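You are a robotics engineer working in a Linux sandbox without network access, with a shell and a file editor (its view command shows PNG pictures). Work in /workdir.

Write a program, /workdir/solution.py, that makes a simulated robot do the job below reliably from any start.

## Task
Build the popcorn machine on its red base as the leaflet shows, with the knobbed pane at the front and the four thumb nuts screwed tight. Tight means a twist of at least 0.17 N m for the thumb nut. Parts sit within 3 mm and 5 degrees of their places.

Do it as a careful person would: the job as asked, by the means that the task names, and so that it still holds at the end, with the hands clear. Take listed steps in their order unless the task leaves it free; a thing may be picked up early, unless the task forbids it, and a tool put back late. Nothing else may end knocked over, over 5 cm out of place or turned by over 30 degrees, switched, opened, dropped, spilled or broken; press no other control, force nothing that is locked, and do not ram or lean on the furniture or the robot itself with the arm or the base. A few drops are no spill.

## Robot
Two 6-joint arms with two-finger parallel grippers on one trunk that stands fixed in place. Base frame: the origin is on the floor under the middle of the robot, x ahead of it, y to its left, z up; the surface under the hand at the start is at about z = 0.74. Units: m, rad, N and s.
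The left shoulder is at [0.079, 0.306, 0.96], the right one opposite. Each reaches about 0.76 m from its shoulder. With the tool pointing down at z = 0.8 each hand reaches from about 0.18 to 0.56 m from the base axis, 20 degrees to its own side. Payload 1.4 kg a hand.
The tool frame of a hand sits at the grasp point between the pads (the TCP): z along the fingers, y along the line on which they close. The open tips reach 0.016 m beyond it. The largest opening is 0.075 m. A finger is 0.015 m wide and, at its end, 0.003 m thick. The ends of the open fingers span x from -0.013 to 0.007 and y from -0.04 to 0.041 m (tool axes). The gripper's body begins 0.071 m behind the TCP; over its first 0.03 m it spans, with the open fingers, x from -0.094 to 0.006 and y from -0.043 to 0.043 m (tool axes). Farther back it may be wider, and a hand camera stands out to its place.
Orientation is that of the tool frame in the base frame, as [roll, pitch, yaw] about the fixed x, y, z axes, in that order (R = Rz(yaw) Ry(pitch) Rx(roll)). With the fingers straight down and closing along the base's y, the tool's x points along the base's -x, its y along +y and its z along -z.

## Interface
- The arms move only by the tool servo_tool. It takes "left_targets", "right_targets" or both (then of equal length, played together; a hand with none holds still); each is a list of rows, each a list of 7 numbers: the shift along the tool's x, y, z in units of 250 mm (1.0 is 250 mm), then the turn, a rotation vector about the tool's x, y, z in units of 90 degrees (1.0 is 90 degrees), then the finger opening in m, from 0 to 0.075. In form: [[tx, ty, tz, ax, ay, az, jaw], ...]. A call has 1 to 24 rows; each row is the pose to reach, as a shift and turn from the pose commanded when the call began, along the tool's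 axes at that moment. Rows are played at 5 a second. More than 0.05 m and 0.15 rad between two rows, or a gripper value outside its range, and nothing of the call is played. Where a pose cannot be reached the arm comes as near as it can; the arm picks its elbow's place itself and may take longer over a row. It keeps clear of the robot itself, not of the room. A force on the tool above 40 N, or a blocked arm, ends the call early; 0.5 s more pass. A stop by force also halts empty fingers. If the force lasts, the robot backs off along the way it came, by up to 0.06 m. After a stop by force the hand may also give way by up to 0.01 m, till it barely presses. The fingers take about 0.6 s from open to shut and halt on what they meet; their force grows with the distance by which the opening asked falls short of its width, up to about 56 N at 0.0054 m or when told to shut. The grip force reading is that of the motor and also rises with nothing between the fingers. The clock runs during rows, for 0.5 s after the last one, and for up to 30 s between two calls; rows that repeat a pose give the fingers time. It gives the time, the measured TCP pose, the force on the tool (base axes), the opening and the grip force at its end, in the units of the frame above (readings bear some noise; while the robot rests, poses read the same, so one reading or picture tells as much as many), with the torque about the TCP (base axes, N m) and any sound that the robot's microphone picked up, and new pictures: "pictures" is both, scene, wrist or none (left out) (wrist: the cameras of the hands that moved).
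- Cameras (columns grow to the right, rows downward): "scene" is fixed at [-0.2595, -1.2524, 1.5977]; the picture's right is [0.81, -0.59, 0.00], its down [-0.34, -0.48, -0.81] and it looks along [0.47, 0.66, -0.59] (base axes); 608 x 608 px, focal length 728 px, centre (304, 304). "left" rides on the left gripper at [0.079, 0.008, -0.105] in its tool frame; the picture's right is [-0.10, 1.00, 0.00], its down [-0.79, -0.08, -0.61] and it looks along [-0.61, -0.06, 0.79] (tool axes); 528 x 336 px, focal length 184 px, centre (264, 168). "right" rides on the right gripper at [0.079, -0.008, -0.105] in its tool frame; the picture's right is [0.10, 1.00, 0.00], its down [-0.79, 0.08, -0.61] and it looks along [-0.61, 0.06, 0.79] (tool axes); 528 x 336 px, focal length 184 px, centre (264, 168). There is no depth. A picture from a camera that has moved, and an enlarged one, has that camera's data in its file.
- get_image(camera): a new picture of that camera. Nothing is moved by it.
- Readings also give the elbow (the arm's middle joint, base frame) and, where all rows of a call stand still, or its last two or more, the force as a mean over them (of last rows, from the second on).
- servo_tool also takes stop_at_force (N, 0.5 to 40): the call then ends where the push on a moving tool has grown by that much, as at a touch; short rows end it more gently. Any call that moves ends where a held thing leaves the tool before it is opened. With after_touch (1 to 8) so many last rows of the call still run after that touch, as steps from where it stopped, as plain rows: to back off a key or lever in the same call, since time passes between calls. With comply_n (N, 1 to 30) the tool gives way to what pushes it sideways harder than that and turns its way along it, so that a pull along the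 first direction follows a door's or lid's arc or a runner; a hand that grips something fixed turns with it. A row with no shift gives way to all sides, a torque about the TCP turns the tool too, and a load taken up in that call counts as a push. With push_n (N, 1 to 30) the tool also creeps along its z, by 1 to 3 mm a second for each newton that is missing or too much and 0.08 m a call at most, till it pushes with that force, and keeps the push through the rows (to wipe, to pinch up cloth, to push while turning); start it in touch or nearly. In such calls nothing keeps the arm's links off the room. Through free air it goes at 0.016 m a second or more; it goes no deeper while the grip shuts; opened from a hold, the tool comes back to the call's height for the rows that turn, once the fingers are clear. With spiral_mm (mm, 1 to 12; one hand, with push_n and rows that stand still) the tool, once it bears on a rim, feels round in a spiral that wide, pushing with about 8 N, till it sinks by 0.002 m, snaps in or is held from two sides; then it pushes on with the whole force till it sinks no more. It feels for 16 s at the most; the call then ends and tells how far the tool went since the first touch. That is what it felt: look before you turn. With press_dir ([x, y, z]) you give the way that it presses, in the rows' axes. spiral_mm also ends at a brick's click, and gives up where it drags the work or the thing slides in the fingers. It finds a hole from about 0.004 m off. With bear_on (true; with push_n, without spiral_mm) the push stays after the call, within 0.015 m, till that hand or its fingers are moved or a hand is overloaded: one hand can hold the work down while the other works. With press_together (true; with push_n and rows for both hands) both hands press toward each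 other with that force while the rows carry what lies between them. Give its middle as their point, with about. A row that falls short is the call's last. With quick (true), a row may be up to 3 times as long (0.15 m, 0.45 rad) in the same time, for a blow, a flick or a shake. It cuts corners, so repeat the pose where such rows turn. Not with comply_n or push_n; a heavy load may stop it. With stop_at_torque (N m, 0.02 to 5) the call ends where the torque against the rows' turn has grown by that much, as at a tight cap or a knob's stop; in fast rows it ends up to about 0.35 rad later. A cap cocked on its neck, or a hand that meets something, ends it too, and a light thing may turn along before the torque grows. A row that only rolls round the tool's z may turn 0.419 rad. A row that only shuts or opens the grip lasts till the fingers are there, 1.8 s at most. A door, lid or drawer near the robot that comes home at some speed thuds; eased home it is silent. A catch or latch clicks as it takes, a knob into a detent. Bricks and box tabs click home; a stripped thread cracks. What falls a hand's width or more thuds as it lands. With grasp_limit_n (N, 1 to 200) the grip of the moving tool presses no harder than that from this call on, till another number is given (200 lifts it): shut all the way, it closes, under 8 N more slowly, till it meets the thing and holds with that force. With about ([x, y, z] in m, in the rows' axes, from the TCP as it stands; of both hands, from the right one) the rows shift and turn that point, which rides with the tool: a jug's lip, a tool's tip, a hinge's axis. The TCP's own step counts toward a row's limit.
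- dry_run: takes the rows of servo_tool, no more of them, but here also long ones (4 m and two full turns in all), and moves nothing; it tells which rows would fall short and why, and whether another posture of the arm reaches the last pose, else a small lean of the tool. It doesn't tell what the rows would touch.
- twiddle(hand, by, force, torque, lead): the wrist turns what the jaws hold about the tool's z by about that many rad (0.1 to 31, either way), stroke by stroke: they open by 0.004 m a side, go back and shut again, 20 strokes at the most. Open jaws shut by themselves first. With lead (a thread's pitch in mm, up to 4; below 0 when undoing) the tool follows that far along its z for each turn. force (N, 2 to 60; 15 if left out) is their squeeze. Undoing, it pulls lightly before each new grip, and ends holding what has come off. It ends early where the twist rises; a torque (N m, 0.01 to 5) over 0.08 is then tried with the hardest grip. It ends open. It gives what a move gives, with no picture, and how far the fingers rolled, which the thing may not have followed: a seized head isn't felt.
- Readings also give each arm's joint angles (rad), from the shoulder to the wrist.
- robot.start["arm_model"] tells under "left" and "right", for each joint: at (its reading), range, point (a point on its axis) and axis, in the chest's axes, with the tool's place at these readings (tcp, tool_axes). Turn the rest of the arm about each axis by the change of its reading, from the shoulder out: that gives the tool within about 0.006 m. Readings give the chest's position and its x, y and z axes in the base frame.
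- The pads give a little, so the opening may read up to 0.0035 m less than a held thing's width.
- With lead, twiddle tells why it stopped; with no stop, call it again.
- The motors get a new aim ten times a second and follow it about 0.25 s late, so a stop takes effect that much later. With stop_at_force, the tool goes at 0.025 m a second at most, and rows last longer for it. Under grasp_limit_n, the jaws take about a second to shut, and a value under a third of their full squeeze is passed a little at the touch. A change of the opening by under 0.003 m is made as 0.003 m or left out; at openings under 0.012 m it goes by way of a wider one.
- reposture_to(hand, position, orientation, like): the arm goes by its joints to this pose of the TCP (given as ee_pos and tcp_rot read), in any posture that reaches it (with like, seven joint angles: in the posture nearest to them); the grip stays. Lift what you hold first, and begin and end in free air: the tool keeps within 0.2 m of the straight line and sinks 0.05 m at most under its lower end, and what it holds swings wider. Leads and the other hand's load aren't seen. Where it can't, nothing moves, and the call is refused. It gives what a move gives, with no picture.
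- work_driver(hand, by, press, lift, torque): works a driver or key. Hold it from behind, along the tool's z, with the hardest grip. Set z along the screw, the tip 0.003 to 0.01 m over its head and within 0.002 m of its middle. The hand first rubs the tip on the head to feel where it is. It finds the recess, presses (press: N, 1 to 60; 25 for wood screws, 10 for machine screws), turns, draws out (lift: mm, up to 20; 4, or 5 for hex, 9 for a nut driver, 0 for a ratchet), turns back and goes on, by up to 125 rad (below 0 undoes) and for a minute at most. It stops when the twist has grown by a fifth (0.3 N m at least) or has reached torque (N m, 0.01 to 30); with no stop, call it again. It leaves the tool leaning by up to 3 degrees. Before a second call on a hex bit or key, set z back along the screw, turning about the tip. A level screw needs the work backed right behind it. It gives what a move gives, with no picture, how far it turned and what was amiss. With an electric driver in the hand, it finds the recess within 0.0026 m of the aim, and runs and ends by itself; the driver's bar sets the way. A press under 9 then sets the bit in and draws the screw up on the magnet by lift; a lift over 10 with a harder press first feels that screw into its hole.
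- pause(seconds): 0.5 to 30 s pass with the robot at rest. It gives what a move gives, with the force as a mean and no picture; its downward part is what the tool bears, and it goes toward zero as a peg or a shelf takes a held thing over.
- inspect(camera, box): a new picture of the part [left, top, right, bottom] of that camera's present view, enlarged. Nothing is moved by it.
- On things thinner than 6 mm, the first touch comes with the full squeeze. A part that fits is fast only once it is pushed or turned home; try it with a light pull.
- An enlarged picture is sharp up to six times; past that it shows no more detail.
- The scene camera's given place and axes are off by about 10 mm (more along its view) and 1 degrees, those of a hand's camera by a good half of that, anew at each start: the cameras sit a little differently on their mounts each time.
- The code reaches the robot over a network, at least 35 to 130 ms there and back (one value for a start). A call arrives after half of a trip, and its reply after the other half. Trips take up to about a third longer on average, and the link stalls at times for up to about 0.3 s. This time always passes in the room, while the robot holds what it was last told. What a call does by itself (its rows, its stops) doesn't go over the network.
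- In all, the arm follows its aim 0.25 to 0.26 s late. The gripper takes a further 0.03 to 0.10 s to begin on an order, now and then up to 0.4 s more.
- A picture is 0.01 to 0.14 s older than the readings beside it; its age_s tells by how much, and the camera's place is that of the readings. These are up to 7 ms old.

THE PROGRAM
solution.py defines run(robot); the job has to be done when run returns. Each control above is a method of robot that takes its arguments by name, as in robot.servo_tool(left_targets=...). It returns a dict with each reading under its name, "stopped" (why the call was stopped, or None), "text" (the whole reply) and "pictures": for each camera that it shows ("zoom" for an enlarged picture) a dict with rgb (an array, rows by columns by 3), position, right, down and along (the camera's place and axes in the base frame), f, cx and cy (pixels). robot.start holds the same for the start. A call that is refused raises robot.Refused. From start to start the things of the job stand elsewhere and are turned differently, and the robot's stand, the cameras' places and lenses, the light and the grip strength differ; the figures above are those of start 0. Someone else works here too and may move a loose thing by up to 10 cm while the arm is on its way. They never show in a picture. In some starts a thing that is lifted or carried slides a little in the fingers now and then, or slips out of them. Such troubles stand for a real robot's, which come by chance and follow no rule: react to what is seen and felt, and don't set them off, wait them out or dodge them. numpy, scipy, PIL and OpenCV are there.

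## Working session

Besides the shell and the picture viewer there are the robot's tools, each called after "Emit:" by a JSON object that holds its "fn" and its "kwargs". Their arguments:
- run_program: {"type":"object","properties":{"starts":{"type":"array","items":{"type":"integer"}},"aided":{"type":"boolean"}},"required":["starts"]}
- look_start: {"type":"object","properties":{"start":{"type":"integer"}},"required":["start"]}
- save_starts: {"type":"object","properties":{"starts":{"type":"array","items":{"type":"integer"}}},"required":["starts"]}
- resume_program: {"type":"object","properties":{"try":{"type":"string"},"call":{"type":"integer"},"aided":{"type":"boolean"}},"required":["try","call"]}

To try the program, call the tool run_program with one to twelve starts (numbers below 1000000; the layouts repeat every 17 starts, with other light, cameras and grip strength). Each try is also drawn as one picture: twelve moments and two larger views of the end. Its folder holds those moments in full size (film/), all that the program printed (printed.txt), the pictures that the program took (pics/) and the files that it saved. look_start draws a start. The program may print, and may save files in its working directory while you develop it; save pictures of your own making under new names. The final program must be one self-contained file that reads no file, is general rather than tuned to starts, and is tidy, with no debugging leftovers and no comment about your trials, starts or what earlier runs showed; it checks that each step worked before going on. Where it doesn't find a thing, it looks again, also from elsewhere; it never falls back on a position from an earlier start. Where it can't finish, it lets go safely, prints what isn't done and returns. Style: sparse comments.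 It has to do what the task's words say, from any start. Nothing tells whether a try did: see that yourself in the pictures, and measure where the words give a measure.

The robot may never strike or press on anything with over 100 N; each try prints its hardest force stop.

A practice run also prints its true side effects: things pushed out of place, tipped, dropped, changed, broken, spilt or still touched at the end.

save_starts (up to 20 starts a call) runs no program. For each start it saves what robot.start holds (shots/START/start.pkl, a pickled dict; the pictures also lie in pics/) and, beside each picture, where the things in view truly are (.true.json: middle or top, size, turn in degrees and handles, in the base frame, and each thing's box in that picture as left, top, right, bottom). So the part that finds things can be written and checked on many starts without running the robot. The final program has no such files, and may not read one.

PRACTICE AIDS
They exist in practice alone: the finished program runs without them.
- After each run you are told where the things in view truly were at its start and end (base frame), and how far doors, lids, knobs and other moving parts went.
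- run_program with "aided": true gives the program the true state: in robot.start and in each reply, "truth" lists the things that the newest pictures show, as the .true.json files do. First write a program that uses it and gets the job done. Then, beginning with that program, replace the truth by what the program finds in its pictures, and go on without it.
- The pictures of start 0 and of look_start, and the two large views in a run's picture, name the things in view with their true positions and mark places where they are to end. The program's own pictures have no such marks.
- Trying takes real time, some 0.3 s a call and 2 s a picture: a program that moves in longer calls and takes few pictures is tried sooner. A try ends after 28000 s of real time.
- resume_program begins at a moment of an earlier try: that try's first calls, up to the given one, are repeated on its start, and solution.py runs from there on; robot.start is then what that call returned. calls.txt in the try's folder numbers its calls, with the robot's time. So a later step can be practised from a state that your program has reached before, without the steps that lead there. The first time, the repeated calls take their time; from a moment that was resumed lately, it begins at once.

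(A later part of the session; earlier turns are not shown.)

```bash
cd /workdir; cat src/74_handling.py; cat src/62_search.py; cat src/64_kinds.py
```

```text
# ---------------------------------------------------------------- looking, picking up and putting down

STEADY = spread_of(3, 4)
NUDGED = spread_of((6, 6, 2), (6, 6, 80))
PERCHED = spread_of((6, 6, 5), (90, 90, 80))
GRIPPED = spread_of((4, 0.8, 4), (12, 80, 12))
LIFT, BACK = 0.04, 0.055


def up(height):
    return pose(np.asarray(height)[..., None] * Z)


def spun(angle):
    return upright((0, 0, 0), angle)


def turned(T, period):
    """All poses that are as good as T for a shape with this symmetry."""
    return T @ spun(np.arange(0, 2 * PI - 1e-6, period or PI / 12))


def around(point, size):
    return point + grid(*[(-size, size)] * 3).T


def in_hand(thing):
    """Where a held thing is expected, centred and square between the pads, and how far it may be from there."""
    hand, pinch = thing.carrier.pose(), thing.local @ thing.grip
    T = hand @ pose(-pinch[1, 3] * Y) @ about(pinch[:3, 3], np.cross(pinch[:3, 1], Y)) @ thing.local
    carry = lever(T[:3, 3] - hand[:3, 3]) @ np.kron(np.eye(2), hand[:3, :3])
    return T, carry @ GRIPPED @ carry.T + spread_of(0, (0, 0, 150 * (thing.name == 'stirrer')))


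def slips(thing):
    """Poses to which a held thing may have slid or swung between the pads."""
    hand = thing.carrier.pose()
    return [up(-drop) @ about(hand[:3, 3], swing * hand[:3, 1]) @ in_hand(thing)[0]
            for swing in (0, 0.2, -0.2, 0.45, -0.45) for drop in (0.008, 0.016, 0.024, 0.034) if drop < thing.shape.hull[:, 2].max() / 2]


def edge_on(thing, eyes):
    """How much too flat an angle these eyes have on a plate, to make it out."""
    ways = unit(apply(inv(thing.pose()), eyes) - thing.shape.hull.mean(0))
    return (0.55 - abs(ways[..., 1])).clip(0) * bool(thing.kind and thing.kind.passable)


def cheapest(costs, count):
    return np.unravel_index(np.argsort(costs, None)[:min(count, np.isfinite(costs).sum())], costs.shape)


def taking(T, grips):
    at = T @ grips
    return np.stack([at @ up(-BACK), at @ up(-BACK / 2), at, up(LIFT) @ at], -3)


def giving(T, grips, depth):
    at = T @ grips
    return np.stack([up(depth + 0.02) @ at, up(depth / 2) @ at, at, at @ up(-0.035)], -3)


class Handling(Scene):
    """Looks at single parts, picks them up and lets them go."""

    def match(self, views, prior, spread, others=(), least=0.38):
        """The best fit near the prior, or else near other poses; None if the pictures do not show the thing."""
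        best, bar = None, -1
        starts = [prior, prior, *nudge(prior, self.random.multivariate_normal(np.zeros(6), spread, 3)), *others]
        for k, T in enumerate(starts):
            found = fit(views, T, spread, 50) if k else fit(views, T, spread / 4, 20)
            worth = merit(found, prior if k < 5 else T, spread) - 0.04 * (k > 0) - 0.04 * (k >= 5)
            if worth > bar and found[1] > least and colour_match(views[0], found[0]) > 0.1:
                best, bar = found, worth
            if k and best and best[1] > 0.62:
                break
        seen(views, (best or found)[0], prior, best[1] if best else 0)
        return best

    def blind(self, arm, thing):
        return edge_on(thing, (arm.pose() @ arm.mount)[:3, 3]) > 0.33

    def touching(self, thing, T=None):
        """The things on or against which a low, loose part may have fallen."""
        if thing.carrier or thing.name not in (*SQUAT, 'nut', 'cup'):
            return []
        points = apply(thing.pose() if T is None else T, thing.shape.hull)
        return [other for other in self.things if other is not thing and other.distance(points).min() < 0.008]

    def leans(self, thing):
        return self.doubt > 0 and not thing.lies() and bool(self.touching(thing))

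    def perches(self, thing):
        """Poses, near its present one, in which a part rests level or aslant on the things that it touches."""
        T, hull = thing.pose(), thing.shape.hull
        heading, tilt = np.c_[[0, 0], grid(degrees(0, 315, 45), (0.2, 0.35))]
        poses = about(apply(T, thing.kind.level * Z), turn(2, heading) @ X * tilt[:, None]) @ upright(T[:3, 3], yaw_of(T))
        poses = up(self.table - apply(poses, hull)[..., 2].min(1))[:, None] @ up(np.arange(0, 0.05, 0.002)) @ poses[:, None]
        free = np.min([other.distance(apply(poses, hull)).min(-1) for other in self.touching(thing)], 0) > -0.002
        return poses[np.arange(len(poses)), free.argmax(1)]

    def look(self, arm, thing, spread=NUDGED):
        """Move the thing's estimate to where the arm's camera shows it; False if it does not."""
        if self.blind(arm, thing):
            return False
        pictures, prior, others = [arm.close_up(thing.points(0.015))], thing.pose(), ()
        least = 0.3 if thing.carrier is None and (thing.kind.passable or thing.lies()) else 0.38
        if isinstance(thing.carrier, Arm):
            prior, spread = in_hand(thing)
            spread, others = spread + (arm is not thing.carrier) * 2 * STEADY, slips(thing)
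        elif self.leans(thing):
            spread, others, least = spread + PERCHED, self.perches(thing), 0.34
        found = self.match(self.views(thing.shape, pictures, thing), prior, spread, others, least)
        if found and self.leans(thing) and apply(found[0], thing.shape.hull)[:, 2].min() < self.table - 0.007:
            return False
        if found:
            thing.put(found[0], thing.carrier)
        return bool(found)

    def view(self, arm, thing, points, distance=0.24, across=0 * Z, ahead=()):
        """Take the camera to where it looks down on points of a thing, across a given line and out of the other arm's way."""
        draw, target, screens = self.random.uniform, points.mean(0), self.screens(arm, thing)
        pitch, far = draw(-0.4, 1.0, 3000), draw(0.95, 2.0, 3000) ** 2
        T = viewpoints(arm, target, far * distance, bearing(arm, target) + draw(-1.2, 1.2, 3000), pitch, draw(-0.8, 0.8, 3000))
        q, eyes = arm.joints(T)[0], (T @ arm.mount)[:, :3, 3]
        costs = 0.5 * (self.effort(arm, T[:, None]) + pitch) + 0.2 * norm(q - arm.q, axis=1) + 1.5 * far
        costs += 2 * (unit(eyes - target) @ across) ** 2 + 6 * edge_on(thing, eyes + thing.points().mean(0) - target)
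        (ranked,), best = cheapest(costs, 3000), []
        while len(ranked) and len(best) < 60:
            some, ranked = ranked[:100], ranked[100:]
            balls = arm.balls(q[some], arm.jaw)
            room = np.min([self.apart(arm, *balls, theirs) for theirs in (self.other(arm).q, *ahead)], 0)
            best += list(some[(self.clearance(arm, q[some], arm.jaw) > 0.035) & (room > 0.055)])
        if not best:
            raise Trouble('no view for the %s arm' % arm.name)
        hidden = np.array([1 - unhidden(points, eye, screens).mean() for eye in eyes[best]])
        k = np.argmin(costs[best] + 3 * hidden + draw(0, self.doubt, len(best)))
        log('view', arm.name, *(round(float(v[k]), 2) for v in (far[best] * distance, pitch[best], hidden, edge_on(thing, eyes[best]))))
        self.travel(arm, q[best[k]])

    def effort(self, arm, tools):
        """How awkward each run of tool poses is; infinite if out of reach."""
        q, room = arm.joints(tools)
        room = room.min(-1)
        return np.where(room > 0.03, 0.05 / room.clip(0.01) + 0.08 * (q[..., 4:] ** 2).sum(-1).mean(-1), np.inf)

    def crowding(self, arm, tools, jaw, skip=(), extra=()):
        """A cost for each run of tool poses that passes close to things; infinite if the hand would touch."""
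        q, least = arm.joints(tools)[0], np.zeros(0)
        if len(q):
            least = self.clearance(arm, q.reshape(-1, 6), jaw, skip, partner=False, extra=extra).reshape(q.shape[:-1]).min(-1)
        return np.where(least > 0.0002, 0.002 / (least.clip(0) + 0.003), np.inf)

    def grasp(self, arm, thing, grip):
        """Close the hand on a thing, with the tool at this pose in the thing's frame."""
        kind = thing.kind
        arm.jaw = kind.opening
        near = inv(grip) @ up(0.018) @ grip if thing is self.base else up(-0.018)
        stages = (up(-BACK), NUDGED), (near, STEADY + NUDGED / 16)
        if kind.passable:
            self.view(arm, thing, thing.points()[::6], 0.2)
            if not self.look(arm, thing, NUDGED + spread_of(0, 15)):
                raise Lost(thing)
        self.travel(arm, arm.joints(thing.pose() @ grip @ up(-BACK))[0])
        for standoff, spread in stages:
            arm.reach(thing.pose() @ grip @ standoff, 0.004)
            if kind.passable:
                continue
            before = thing.pose()
            if not self.look(arm, thing, spread):
                arm.line(before @ grip @ up(-BACK))
                raise Lost(thing)
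            if norm(diff(thing.pose() @ grip, before @ grip)[:3]) > 0.003:
                arm.reach(thing.pose() @ grip @ standoff, 0.004)
        arm.reach(thing.pose() @ grip, 0.0025, 0.006)
        arm.grip(0, 6, grasp_limit_n=kind.squeeze)
        log('gap', thing.name, round(arm.gap * 1000, 1))
        if not kind.least < arm.gap < kind.width + 0.004:
            arm.grip(kind.opening)
            arm.line(arm.pose() @ up(-BACK))
            raise Lost(thing)
        thing.put(thing.pose(), arm)
        thing.grip, arm.held = grip, thing
        thing.put(in_hand(thing)[0], arm)

    def check_hold(self, arm):
        """See how the thing lies in the hand; True if it has shifted there."""
        thing, before = arm.held, arm.held.pose()
        self.look(arm, thing)
        return norm(diff(thing.pose(), before)[:3]) > 0.005

    def pick(self, arm, thing, grip, lift=LIFT):
        """Grasp a thing and lift it; where it sticks fast, it is let go again."""
        self.rest(self.other(arm))
        if arm.held is thing:
            return
        carrier = thing.carrier
        self.grasp(arm, thing, grip)
        thing.home = thing.pose()
        for _ in range(3):
            try:
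                arm.reach(up(lift) @ thing.home @ inv(thing.local), 0.005)
            except Trouble:
                if not arm.held or (thing.pose() - thing.home)[2, 3] > 0.025:
                    raise
                arm.line(thing.home @ inv(thing.local), 0.004)
                self.let_go(arm, carrier)
                raise Lost(thing)
            if not self.check_hold(arm):
                break

    def let_go(self, arm, carrier=None, slack=0.01, back=0.035):
        thing = arm.held
        if thing.carrier is arm:
            thing.put(thing.pose(), carrier)
        arm.held, arm.sag = None, 0 * arm.sag
        arm.send([arm.q] * 4, arm.gap + slack)
        arm.line(arm.pose() @ up(-back))

    def set_down(self, arm, T):
        thing = arm.held
        self.travel(arm, arm.joints(up(LIFT) @ T @ inv(thing.local))[0])
        self.check_hold(arm)
        arm.reach(up(0.01) @ T @ inv(thing.local), 0.003)
        arm.line(up(-0.002) @ T @ inv(thing.local), 0.004, force=-1.5 * Z, at=thing.local[:3, 3])
        self.let_go(arm, slack=0.02, back=BACK)
        thing.put(pose((thing.pose() - T)[:3, 3] * (1, 1, 0)) @ T)


# ---------------------------------------------------------------- finding things on the table

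CELL = 0.0025
AREA = np.array([(0.16, -0.84), (0.86, 0.54)])
LYING = spread_of((10, 10, 1.5), (6, 6, 150))
TUMBLED = spread_of((10, 10, 2), (80, 80, 200))
ROUGH = spread_of((20, 20, 15), (40, 40, 150))
SQUAT = ('pan', 'heater', 'pot', 'stirrer', 'lid', 'roof')


def table_grey(pictures, table):
    points = grid(np.arange(0.3, 0.7, 0.01), np.arange(-0.6, 0.4, 0.01), [table]).T
    colours = np.concatenate([p.sample(p.project(points)[None])[0][p.shows(points, hand_screen(p))] for p in pictures])
    return np.median(colours[np.ptp(colours, axis=1) < 0.35 * colours.max(1)], 0)


class Survey:
    """Pictures of the table, seen as maps of edges and colours at any height."""

    def __init__(self, world, pictures):
        self.world, self.pictures, self.maps = world, pictures, {}
        for picture in pictures:
            picture.place()
        self.cells = np.stack(np.meshgrid(*(np.arange(*span, CELL) for span in AREA.T), indexing='ij'), -1)

    def map(self, level):
        if level not in self.maps:
            points = np.dstack([self.cells, np.full(self.cells.shape[:2], self.world.table + level)])
            total, weights = np.zeros((*points.shape[:2], 2 + len(COLOURS))), 1e-6
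            for picture in self.pictures:
                coarse = points[::4, ::4]
                seen = picture.shows(coarse.reshape(-1, 3), hand_screen(picture)).reshape(coarse.shape[:2])
                seen = cv2.resize(cv2.erode(np.uint8(seen), np.ones((2, 2))), points.shape[1::-1], interpolation=cv2.INTER_NEAREST)
                pixels = picture.project(points)
                weight = np.float32(seen / norm(points - picture.T[:3, 3], axis=-1) ** 4)[..., None]
                total = total + weight * np.dstack([edge_field(picture.sample(pixels), 1), colour_scores(picture, pixels)])
                weights = weights + weight
            self.maps[level] = np.float32(total / weights)
        return self.maps[level]

    def propose(self, shape, level, count):
        """Upright poses at which the shape's edges and colours at that level fit the map best."""
        lines = shape.lines[(abs(shape.lines[..., 2] - level) < 0.0035).all(1)]
        lengths = norm(lines[:, 1] - lines[:, 0], axis=1)
        index = np.repeat(np.arange(len(lines)), 1 + (lengths / CELL).astype(int))
        share = (np.arange(len(index)) - np.searchsorted(index, index) + 0.5) / np.bincount(index)[index]
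        points = lines[index, 0] + share[:, None] * (lines[index, 1] - lines[index, 0])
        spots = shape.spots[abs(shape.spots[:, 2] - level) < 0.022]
        radius = norm(np.r_[points, spots[:, :3]][:, :2], axis=1).max()
        half, layers = int(radius / CELL) + 2, self.map(level)
        best, best_yaw = np.full(layers.shape[:2], -1.0), np.zeros(layers.shape[:2])
        for yaw in np.arange(0, shape.period + 1e-6, min(0.2, 0.009 / radius)):
            R, kernel = turn(2, yaw), np.zeros((2 * half + 1, 2 * half + 1, layers.shape[2]), np.float32)
            along = unit(lines[index, 1] - lines[index, 0]) @ R.T
            i, j = (np.round((points @ R.T)[:, :2] / CELL).astype(int) + half).T
            np.add.at(kernel[..., :2], (i, j), doubled(along * (1, -1, 0)) * 2 / len(points))
            i, j = (np.round((spots[:, :3] @ R.T)[:, :2] / CELL).astype(int) + half).T
            np.add.at(kernel, (i, j, 2 + spots[:, 3].astype(int)), 1 / len(spots))
            response = sum(cv2.filter2D(layers[..., k], -1, kernel[..., k], borderType=cv2.BORDER_CONSTANT)
                           for k in range(layers.shape[2]) if kernel[..., k].any())
            best_yaw[response > best] = yaw
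            best = np.maximum(best, response)
        return [upright((*self.cells[i, j], self.world.table), best_yaw[i, j]) for j, i in peaks_of(best, count, 9)]

    def judge(self, shape, T, thing=None, spread=LYING, count=3):
        """The pose fitted in the pictures that show the place best, and how well it looks there."""
        points, ranked = apply(T, shape.hull[::max(1, len(shape.hull) // 40)]), []
        for picture in self.pictures:
            if picture.shows(points).mean() > 0.4:
                screens = hand_screen(picture) + self.world.screens(picture.arm, thing)
                ranked.append((picture.shows(points, screens).mean() ** 2 / norm(picture.T[:3, 3] - T[:3, 3]), picture, screens))
        results = []
        for worth, picture, screens in sorted(ranked, key=lambda item: -item[0])[:count]:
            view = (shape, picture, screens)
            fitted, score = fit([view], T, spread, 50 if spread is ROUGH else 12)[:2]
            results.append((score * colour_match(view, fitted), worth, fitted))
        if not results:
            return 0.0, T
        score = np.average([r[0] for r in results], weights=[r[1] + 1e-6 for r in results])
        return score, max(results, key=lambda r: r[0] * r[1])[2]

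    def vacant(self, T, height, others):
        """Whether none of the others stands at this place or fills it at this height."""
        return all(other.distance(apply(T, [height * Z]))[0] > 0.004 and norm((other.pose() - T)[:2, 3]) > 0.012 * bool(other.kind) for other in others)

    def find(self, kind, spread=LYING, thing=None, fall=None, hints=(), avoid=()):
        """The likeliest place where a thing of this kind stands, or lies after a fall, as (score, pose)."""
        found, rest = [], pose(kind.floor * Z) if fall is None else fall
        outline = Shape(2 * PI if abs(rest[2, 2]) < 0.9 else kind.shape.period).add(kind.shape, rest)
        long = fall is not None and kind.level > 0.1
        turns = 1 if outline.period < 2 * PI else 2 if long or fall is None else 6
        others = [other for other in (*self.world.things, *avoid) if other is not thing]
        # A part that was dropped may have come to rest on a low one.
        lifts = (0, 0.004, 0.008) if thing and thing.name in SQUAT and fall is None else (0,)
        level = kind.level if fall is None else min(outline.hull[:, 2].max() - 0.003, 2 * kind.level)
        for T in [*hints, *self.propose(outline, level, 30)]:
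            lift = next((lift for lift in lifts if self.vacant(T, 0.008 + 0.02 * long + lift, others)), None)
            if len(found) < 5 * turns and lift is not None:
                found += [self.judge(kind.shape, T @ upright(lift * Z, 2 * PI * k / turns) @ rest, thing, spread) for k in range(turns)]
        return max(found, key=lambda r: r[0], default=(0.0, np.eye(4)))

    def locate(self, thing, avoid=()):
        """Where and how a thing most likely is, as (score, pose)."""
        found = [self.find(thing.kind, TUMBLED if thing.name in SQUAT else LYING, thing, avoid=avoid)]
        hints = upright((*found[0][1][:2, 3], self.world.table), np.array([0, PI / 6])) if thing.kind.level < 0.1 else ()
        found += [self.find(thing.kind, TUMBLED, thing, fall, hints, avoid) for fall in thing.kind.falls]
        if thing.lies():
            found.append(self.judge(thing.shape, thing.pose(), thing, TUMBLED))
        log('locate', thing.name, [(round(score, 2), diff(T, thing.pose())[:3] * 1000) for score, T in found])
        # A nut that is upside down shows all the edges of an upright one, and more.
        score, T = max(found, key=lambda r: r[0] * (1.2 if thing.name == 'nut' and r[1][2, 2] < -0.9 else 1))
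        if thing.name in SQUAT and T[2, 2] > 0.95 and not self.world.touching(thing, T):
            T = self.judge(thing.shape, thing.standing(T, self.world.table), thing)[1]
        if thing.name == 'post' and T[2, 2] < 0.5:
            stud, ends = stud_shape(z=15.4, h=17), (T, T @ about(thing.kind.level / 2 * Z, PI * X))
            T = max(ends, key=lambda end: self.judge(stud, end @ pose(thing.kind.level * Z), thing, spread_of(1.5, 10))[0])
        return score, T
# ---------------------------------------------------------------- the parts and where to grip them

def degrees(first, last, step):
    return np.radians(np.arange(first, last + 1e-6, step))


def astride(top, heading, tilt):
    """Tool poses at the top of a round thing, drawn back as they lean so that the pads stay on it."""
    return tool(top - turn(2, heading) @ X * 0.013 * (tilt[:, None] - 0.2).clip(0), heading, tilt)


def round_grips(z, tilts):
    heading, tilt = grid(degrees(0, 345, 15), tilts)
    return astride(z * MM * Z, heading, tilt), 0.3 * abs(tilt - 0.15)


def flat_grips(points, tilts, headings=(0, PI)):
    index, heading, tilt = grid(range(len(points)), headings, tilts)
    points = np.array(points, float)[index.astype(int)]
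    return tool(points[:, :3] * MM, heading, tilt), points[:, 3] + 0.3 * abs(tilt - 0.1)


def wall_grips(radius, z, angles, tilts, cost=0.0):
    poses, costs = flat_grips([(0, radius, z, cost)], tilts)
    return (upright((0, 0, 0), angles)[:, None] @ poses).reshape(-1, 4, 4), np.tile(costs, len(angles))


def joined(*families):
    return tuple(np.concatenate(column) for column in zip(*families))


def toppled(shape, tilt):
    """The pose of a shape that has tipped by this angle and rests over the origin."""
    hull = shape.hull @ turn(0, tilt).T
    return pose(-np.r_[(hull.min(0) + hull.max(0))[:2] / 2, hull[:, 2].min()], turn(0, tilt))


class Kind:
    """A shape, its level that shows best from above, grips with their costs and the width they close on, and how it may fall."""

    def __init__(self, shape, level, width, grips, floor=0.0, squeeze=200, falls=()):
        self.shape, self.level, self.width, self.floor = shape, level * MM, width * MM, floor * MM
        self.falls = [toppled(shape, np.radians(tilt)) for tilt in falls]
        self.grips, self.costs = grips
        self.opening, self.least = min(self.width + 0.018, OPEN), max(self.width - 0.0065, 0.0008)
        self.squeeze, self.passable = squeeze, level > 60 and width < 5


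def plate_grips(a, z, lower):
    """Grips on the top edge of an upright plate, and on its sides at these heights."""
    top = [(x, 0, z, abs(x) / 250) for x in np.linspace(12 - a / 2, a / 2 - 12, 7)]
    sides = [flat_grips([(x, 0, low, 0.4) for low in lower], degrees(45, 105, 15), [heading])
             for x, heading in ((10 - a / 2, 0), (a / 2 - 10, PI))]
    return joined(flat_grips(top, degrees(-30, 70, 10)), *sides)


def pane_kind(a, knob=False):
    return Kind(pane_shape(a, knob), 129, 3, plate_grips(a, 119, (70, 95, 115)))


def socket_grips():
    walls = [([(i * 94.1, j * 65, -8, 0) for i, j in CORNERS], (-PI / 2, PI / 2)), ([(i * 80, j * 79.1, -8, 0) for i, j in CORNERS], (0, PI))]
    poses, costs = joined(*(flat_grips(points, degrees(14, 34, 10), headings) for points, headings in walls))
    return poses @ pose((-0.0005, 0, -0.016)), costs


def post_grips():
    """Grips across a standing post, and shallow ones for a post that lies on the table."""
    headings = degrees(0, 270, 90)
    shallow, costs = joined(flat_grips([(0, 0, z, 1.5) for z in (60, 80, 100, 120, 140)], degrees(40, 100, 10), headings),
                            flat_grips([(0, 0, z, 2.5) for z in (15, 35)], degrees(70, 130, 15), headings))
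    return joined(flat_grips([(0, 0, z, abs(z - 130) / 500) for z in (70, 100, 130, 150)], degrees(-30, 100, 10), headings),
                  (shallow @ pose(-0.0095 * Z), costs))


TILTS = degrees(-20, 50, 10)
KINDS = {
    'base': Kind(base_shape(), 50, 7.8, socket_grips(), floor=50),
    'pan': Kind(pan_shape(), 20, 3, joined(wall_grips(47.5, 22, np.array([0, PI]), TILTS),
                                           wall_grips(62.5, 22, np.array([1, 3]) * PI / 2, TILTS, 0.2))),
    'heater': Kind(heater_shape(), 22, 51, round_grips(20, TILTS), falls=[90]),
    'pot': Kind(pot_shape(), 48, 4, wall_grips(42.5, 48, degrees(0, 345, 15), TILTS)),
    'stirrer': Kind(stirrer_shape(), 8, 18, round_grips(29, TILTS), falls=[113]),
    'lid': Kind(lid_shape(), 7, 21, round_grips(31, TILTS)),
    'post': Kind(post_shape(), 157, 20, post_grips(), falls=[90]),
    'narrow pane': pane_kind(118),
    'wide pane': pane_kind(148),
    'knobbed pane': pane_kind(148, True),
    'roof': Kind(roof_shape(), 8, 16, flat_grips([(x, -10, 27, abs(x) / 100) for x in (-20, 0, 20)], TILTS)),
    'nut': Kind(nut_shape(), 14, 24.6, round_grips(19.5, TILTS), falls=[90, 180]),
    'cup': Kind(cup_shape(), 42, 40, round_grips(44, TILTS), squeeze=12, falls=[67, 107, 180]),
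    'sign': Kind(sign_shape(), 62, 4, plate_grips(110, 56, [48])),
}
RACKS = (
    ('pane rack', pane_rack(), 0.134, [('sign', (0, 0, 13)), ('knobbed pane', (0, 50, 5)), ('narrow pane', (0, 100, 5)),
                                       ('narrow pane', (0, 150, 5)), ('wide pane', (0, 200, 5))]),
    ('post rack', post_rack(), 0.163, [('post', (0, y, 6)) for y in (-90, -30, 30, 90)]),
)
```

```bash
cd /workdir; ls runs | tail -14; ls runs/043_start120; cat runs/043_start120/printed.txt | cut -c1-220 | head -40; wc -l runs/043_start120/calls.txt; cat src/70_scene.py
```

```text
042_start221
042_start222
043_start112
043_start113
043_start114
043_start115
043_start116
043_start117
043_start118
043_start119
043_start120
043_start121
043_start122
043_start123
calls.txt
film
film.png
pics
printed.txt
solution.py
Setback: the right arm was stopped on its way
Setback: the right arm was stopped on its way
Setback: the right arm was stopped on its way
Setback: the right arm was stopped on its way
Setback: the right arm was stopped on its way
Setback: the right arm was stopped on its way
Setback: the right arm was stopped on its way
Setback: the right arm was stopped on its way
Setback: the right arm was stopped on its way
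Setback: the right arm was stopped on its way
Setback: the right arm was stopped on its way
Setback: the right arm was stopped on its way
Stopped: the right arm was stopped on its way
Setback: the right arm was stopped on its way
Setback: the right arm was stopped on its way
Setback: the right arm was stopped on its way
Setback: the right arm was stopped on its way
Setback: the right arm was stopped on its way
Setback: the right arm was stopped on its way
Setback: the right arm was stopped on its way
Setback: the right arm was stopped on its way
Setback: the right arm was stopped on its way
Setback: the right arm was stopped on its way
Setback: the right arm was stopped on its way
Setback: the right arm was stopped on its way
While withdrawing: the right arm was stopped on its way
Not done: sign, knobbed pane, narrow pane, narrow pane, wide pane, post, post, roof, cup, nut, nut, nut, nut
538 runs/043_start120/calls.txt
# ---------------------------------------------------------------- learning the scene

def viewpoints(arm, target, distance, heading, pitch, roll):
    """Tool poses from which the camera sees the target beside the fingers."""
    R = tool(np.zeros(3), heading, pitch, roll)[..., :3, :3]
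    return pose(target - R @ (-np.sin(0.3), 0, np.cos(0.3)) * distance[:, None] - R @ arm.mount[:3, 3], R)


def bearing(arm, point):
    return np.arctan2(*(point - shoulder(arm.side))[1::-1])


class Scene(World):
    """Calibrates the arms and finds the parts."""

    def add(self, name, T):
        thing = Thing(name, KINDS[name].shape, T)
        thing.kind = KINDS[name]
        self.things.append(thing)
        return thing

    def named(self, name):
        return [thing for thing in self.things if thing.name == name]

    def rest(self, arm):
        q = inverse(tool(shoulder(arm.side) + (0.12, 0.2 * arm.side, 0.1), 1.03 * arm.side, 0.5), arm.side)[0]
        if norm(q - arm.q) > 0.1:
            self.travel(arm, q)

    def sweep(self, arm, shift=0.0):
        """Pictures of the table from above, on this arm's side."""
        pictures, (width, height) = [], arm.view_size()
        if arm.jaw < OPEN and not arm.held:
            arm.grip(OPEN)
        for heading in np.array((-0.15, -0.9) if arm is self.left else (-0.7, -0.1, 0.55)) + shift:
            for r, z, pitch in ((0.26, 1.0, 0.05), (0.32, 1.1, 0.45)):
                p = shoulder(arm.side) * (1, 1, 0) + turn(2, heading) @ (r, 0, z)
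                T = tool(p + np.arange(0, 0.12, 0.02)[:, None] * Z, heading, pitch + np.arange(6) * 0.12)
                q, room = inverse(T, arm.side)
                usable = np.flatnonzero((room > 0.03) & (self.clearance(arm, q, OPEN) > 0.025))
                if len(usable):
                    self.travel(arm, q[usable[0]])
                    pictures += [arm.photo([left * width, 0, (left + 0.5) * width, height / 2]) for left in (0.04, 0.46)]
        return pictures

    def finger_pictures(self, arm):
        width, height = arm.view_size()
        pictures = []
        for jaw in (0, OPEN):
            arm.grip(jaw, 7)
            pictures.append(arm.photo([0.3 * width, 0.3 * height, 0.7 * width, 0.7 * height]))
        return pictures

    def circle_round(self, arm, T, count=10):
        """Pictures of the base from postures that differ as much as they can."""
        draw, target = self.random.uniform, T[:3, 3]
        q, room = arm.joints(viewpoints(arm, target, draw(0.24, 0.42, 3000), bearing(arm, target) + draw(-1.3, 1.3, 3000),
                                        draw(-0.2, 0.9, 3000), draw(-2, 2, 3000)))
        q = q[room > 0.15][:300]
        q = q[self.clearance(arm, q, OPEN) > 0.03]
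        chosen, pictures = list(q[:1]), []
        while 0 < len(chosen) < count:
            chosen.append(q[norm((q[:, None] - chosen) * (3, 1, 1, 1, 1.3, 0.7), axis=2).min(1).argmax()])
        while chosen:
            try:
                self.travel(arm, chosen.pop(int(norm(arm.q - chosen, axis=1).argmin())))
                pictures.append(arm.close_up(target + grid((-0.12, 0.12), (-0.12, 0.12), (-0.02, 0.02)).T))
            except Trouble:
                continue
        self.rest(arm)
        return pictures

    def calibrate(self, T, mounts):
        """Work out both arms' errors from views of the base; gives the base's pose and those views."""
        arms, shape = [self.left, self.right], KINDS['base'].shape
        pictures = [picture for arm in arms for picture in self.circle_round(arm, T)]
        for spread, reach in ((spread_of(20, 40), 100), (spread_of(4, 10), 30), (spread_of(3, 10), 15)):
            sightings = []
            for picture in pictures:
                picture.place()
                seen, score, information, _ = fit([(shape, picture, hand_screen(picture))], T, spread, reach)
                if score > 0.5:
                    sightings.append((picture, seen, information))
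            if len(sightings) < 6:
                raise Trouble('the base was not seen often enough')
            T, misfits = solve_arms(arms, mounts, sightings, T, self.table)
        if min(sum(p.arm is arm and m < 6 for (p, _, _), m in zip(sightings, misfits)) for arm in arms) < 7:
            raise Trouble('the views of the base disagree')
        return T, pictures

    def facing(self, T, pictures):
        """The base's pose, turned so that the label is at its front."""
        redness = []
        for way in (1, -1):
            points, scores = apply(T, grid((-70, -40, 30, 75), [-83.5 * way], (-10, -36)).T * MM), [0.5]
            for picture in pictures:
                picture.place()
                if unit(picture.T[:3, 3] - points.mean(0)) @ T[:3, 1] * way < -0.15:
                    seen = picture.shows(points, hand_screen(picture))
                    scores += list(colour_scores(picture, picture.project(points)[None])[0, seen, 0])
            redness.append(np.mean(scores))
        return T @ upright((0, 0, 0), PI * (redness[0] > redness[1]))

    def learn(self):
        arms, mounts = (self.left, self.right), {}
        self.things = [Thing('unseen', Shape().block(700, 1800, 0, 190), pose((0.6, 0, self.table)))]
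        for arm in arms:
            self.rest(arm)
        for attempt in range(3):
            pictures = []
            for arm in arms:
                own = self.sweep(arm, 0.15 * attempt * (-1) ** attempt)
                arm.grey, pictures = table_grey(own, self.table), pictures + own
                mount, score = find_mount(self.finger_pictures(arm))
                if score > 0.6:
                    arm.mount = mounts[arm] = mount
                self.rest(arm)
            unseen, self.things = self.things, []
            try:
                score, T = Survey(self, [p for p in pictures if p.arm is self.right]).find(KINDS['base'], ROUGH)
                self.things = unseen
                if not score:
                    raise Trouble('the base was not found')
                T, views = self.calibrate(T, mounts)
                self.table, self.things = T[2, 3] - BASE_TOP, []
                self.base = self.add('base', self.facing(T, pictures + views))
                self.take_stock(Survey(self, pictures))
                return
            except Trouble as trouble:
                print('Looking again:', trouble)
                self.things = unseen
        raise Trouble('not all parts were found')

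    def take_stock(self, survey):
        for name, rack, level, slots in RACKS:
            whole = Shape(rack.period).add(rack)
            for kind, at in slots:
                whole.add(KINDS[kind].shape, pose(np.array(at) * MM))
            rough = survey.find(Kind(whole, level / MM, 0, (None, None)))[1]
            starts = rough @ pose(grid((-15, -7.5, 0, 7.5, 15), (-7.5, 0, 7.5), [0]).T * MM)
            score, T = max((survey.judge(whole, start) for start in starts), key=lambda r: r[0])
            if score < 0.2:
                raise Trouble('the %s was not found' % name)
            self.things.append(Thing(name, rack, T))
            for kind, at in slots:
                self.add(kind, T @ pose(np.array(at) * MM))
        missing = self.stock(survey, ('roof', 'pan', 'lid', 'pot', 'heater', 'cup', 'stirrer', 'nut', 'nut', 'nut', 'nut'), 0.42)
        self.fence_leaflet(survey)
        missing = self.stock(survey, missing, 0.2)
        if missing:
            raise Trouble('the %s was not found' % missing[0])
        parts = [thing for thing in self.things if thing.kind and thing.name != 'cup']
        self.table_edge, self.table_side = np.concatenate([part.points() for part in parts])[:, :2].min(0) - (0.01, 0)

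    def stock(self, survey, names, bar):
        """Add the parts that show at least this clearly; gives the names of the others."""
        missing = []
        for name in names:
            score, T = survey.find(KINDS[name])
            log('stock', name, round(score, 2), T[:3, 3] * 1000)
            if score > bar:
                self.add(name, T)
            else:
                missing.append(name)
        return missing

    def fence_leaflet(self, survey):
        """The leaflet on its stand shows as a large, pale, printed patch at the back."""
        layers, cells = survey.map(0.008), np.dstack([survey.cells, np.full(survey.cells.shape[:2], self.table + 0.015)])
        pale = (layers[..., 2 + COLOURS.index('cream')] > 0.7) & (cells[..., 0] > 0.55)
        pale &= np.min([thing.distance(cells) for thing in self.things], 0) > 0.025
        pale = cv2.morphologyEx(cv2.morphologyEx(np.uint8(pale), cv2.MORPH_OPEN, np.ones((3, 3))), cv2.MORPH_CLOSE, np.ones((9, 9)))
        count, labels, stats, _ = cv2.connectedComponentsWithStats(pale)
        patches = [labels == k for k in range(1, count) if stats[k, cv2.CC_STAT_AREA] * CELL ** 2 > 0.012 and stats[k, cv2.CC_STAT_WIDTH] * CELL > 0.25]
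        for patch in sorted(patches, key=lambda patch: -norm(layers[patch, :2], axis=1).sum()):
            edge = patch.argmax(0)[patch.any(0)]
            T = upright(self.table * Z, np.arctan(np.median(edge[:-40] - edge[40:]) / 40).clip(-0.4, 0.4))
            points = apply(inv(T), cells[patch])
            front, (right, left) = np.percentile(points[:, 0], 2), np.percentile(points[:, 1], (1, 99))
            shape = Shape()
            for k in range(4):
                shape.block(200, (left - right) / MM, 0, 70 + 60 * k, (100 + 25 * k, 0))
            for back in np.arange(0, 0.06, 0.01):
                fence = Thing('leaflet', shape, T @ pose((front + back, (left + right) / 2, 0)))
                log('leaflet', fence.pose()[:3, 3] * 1000, round(yaw_of(T), 2), round(norm(layers[patch, :2], axis=1).sum()))
                if min(fence.distance(thing.points()).min() for thing in self.things) > 0:
                    return self.things.append(fence)
```

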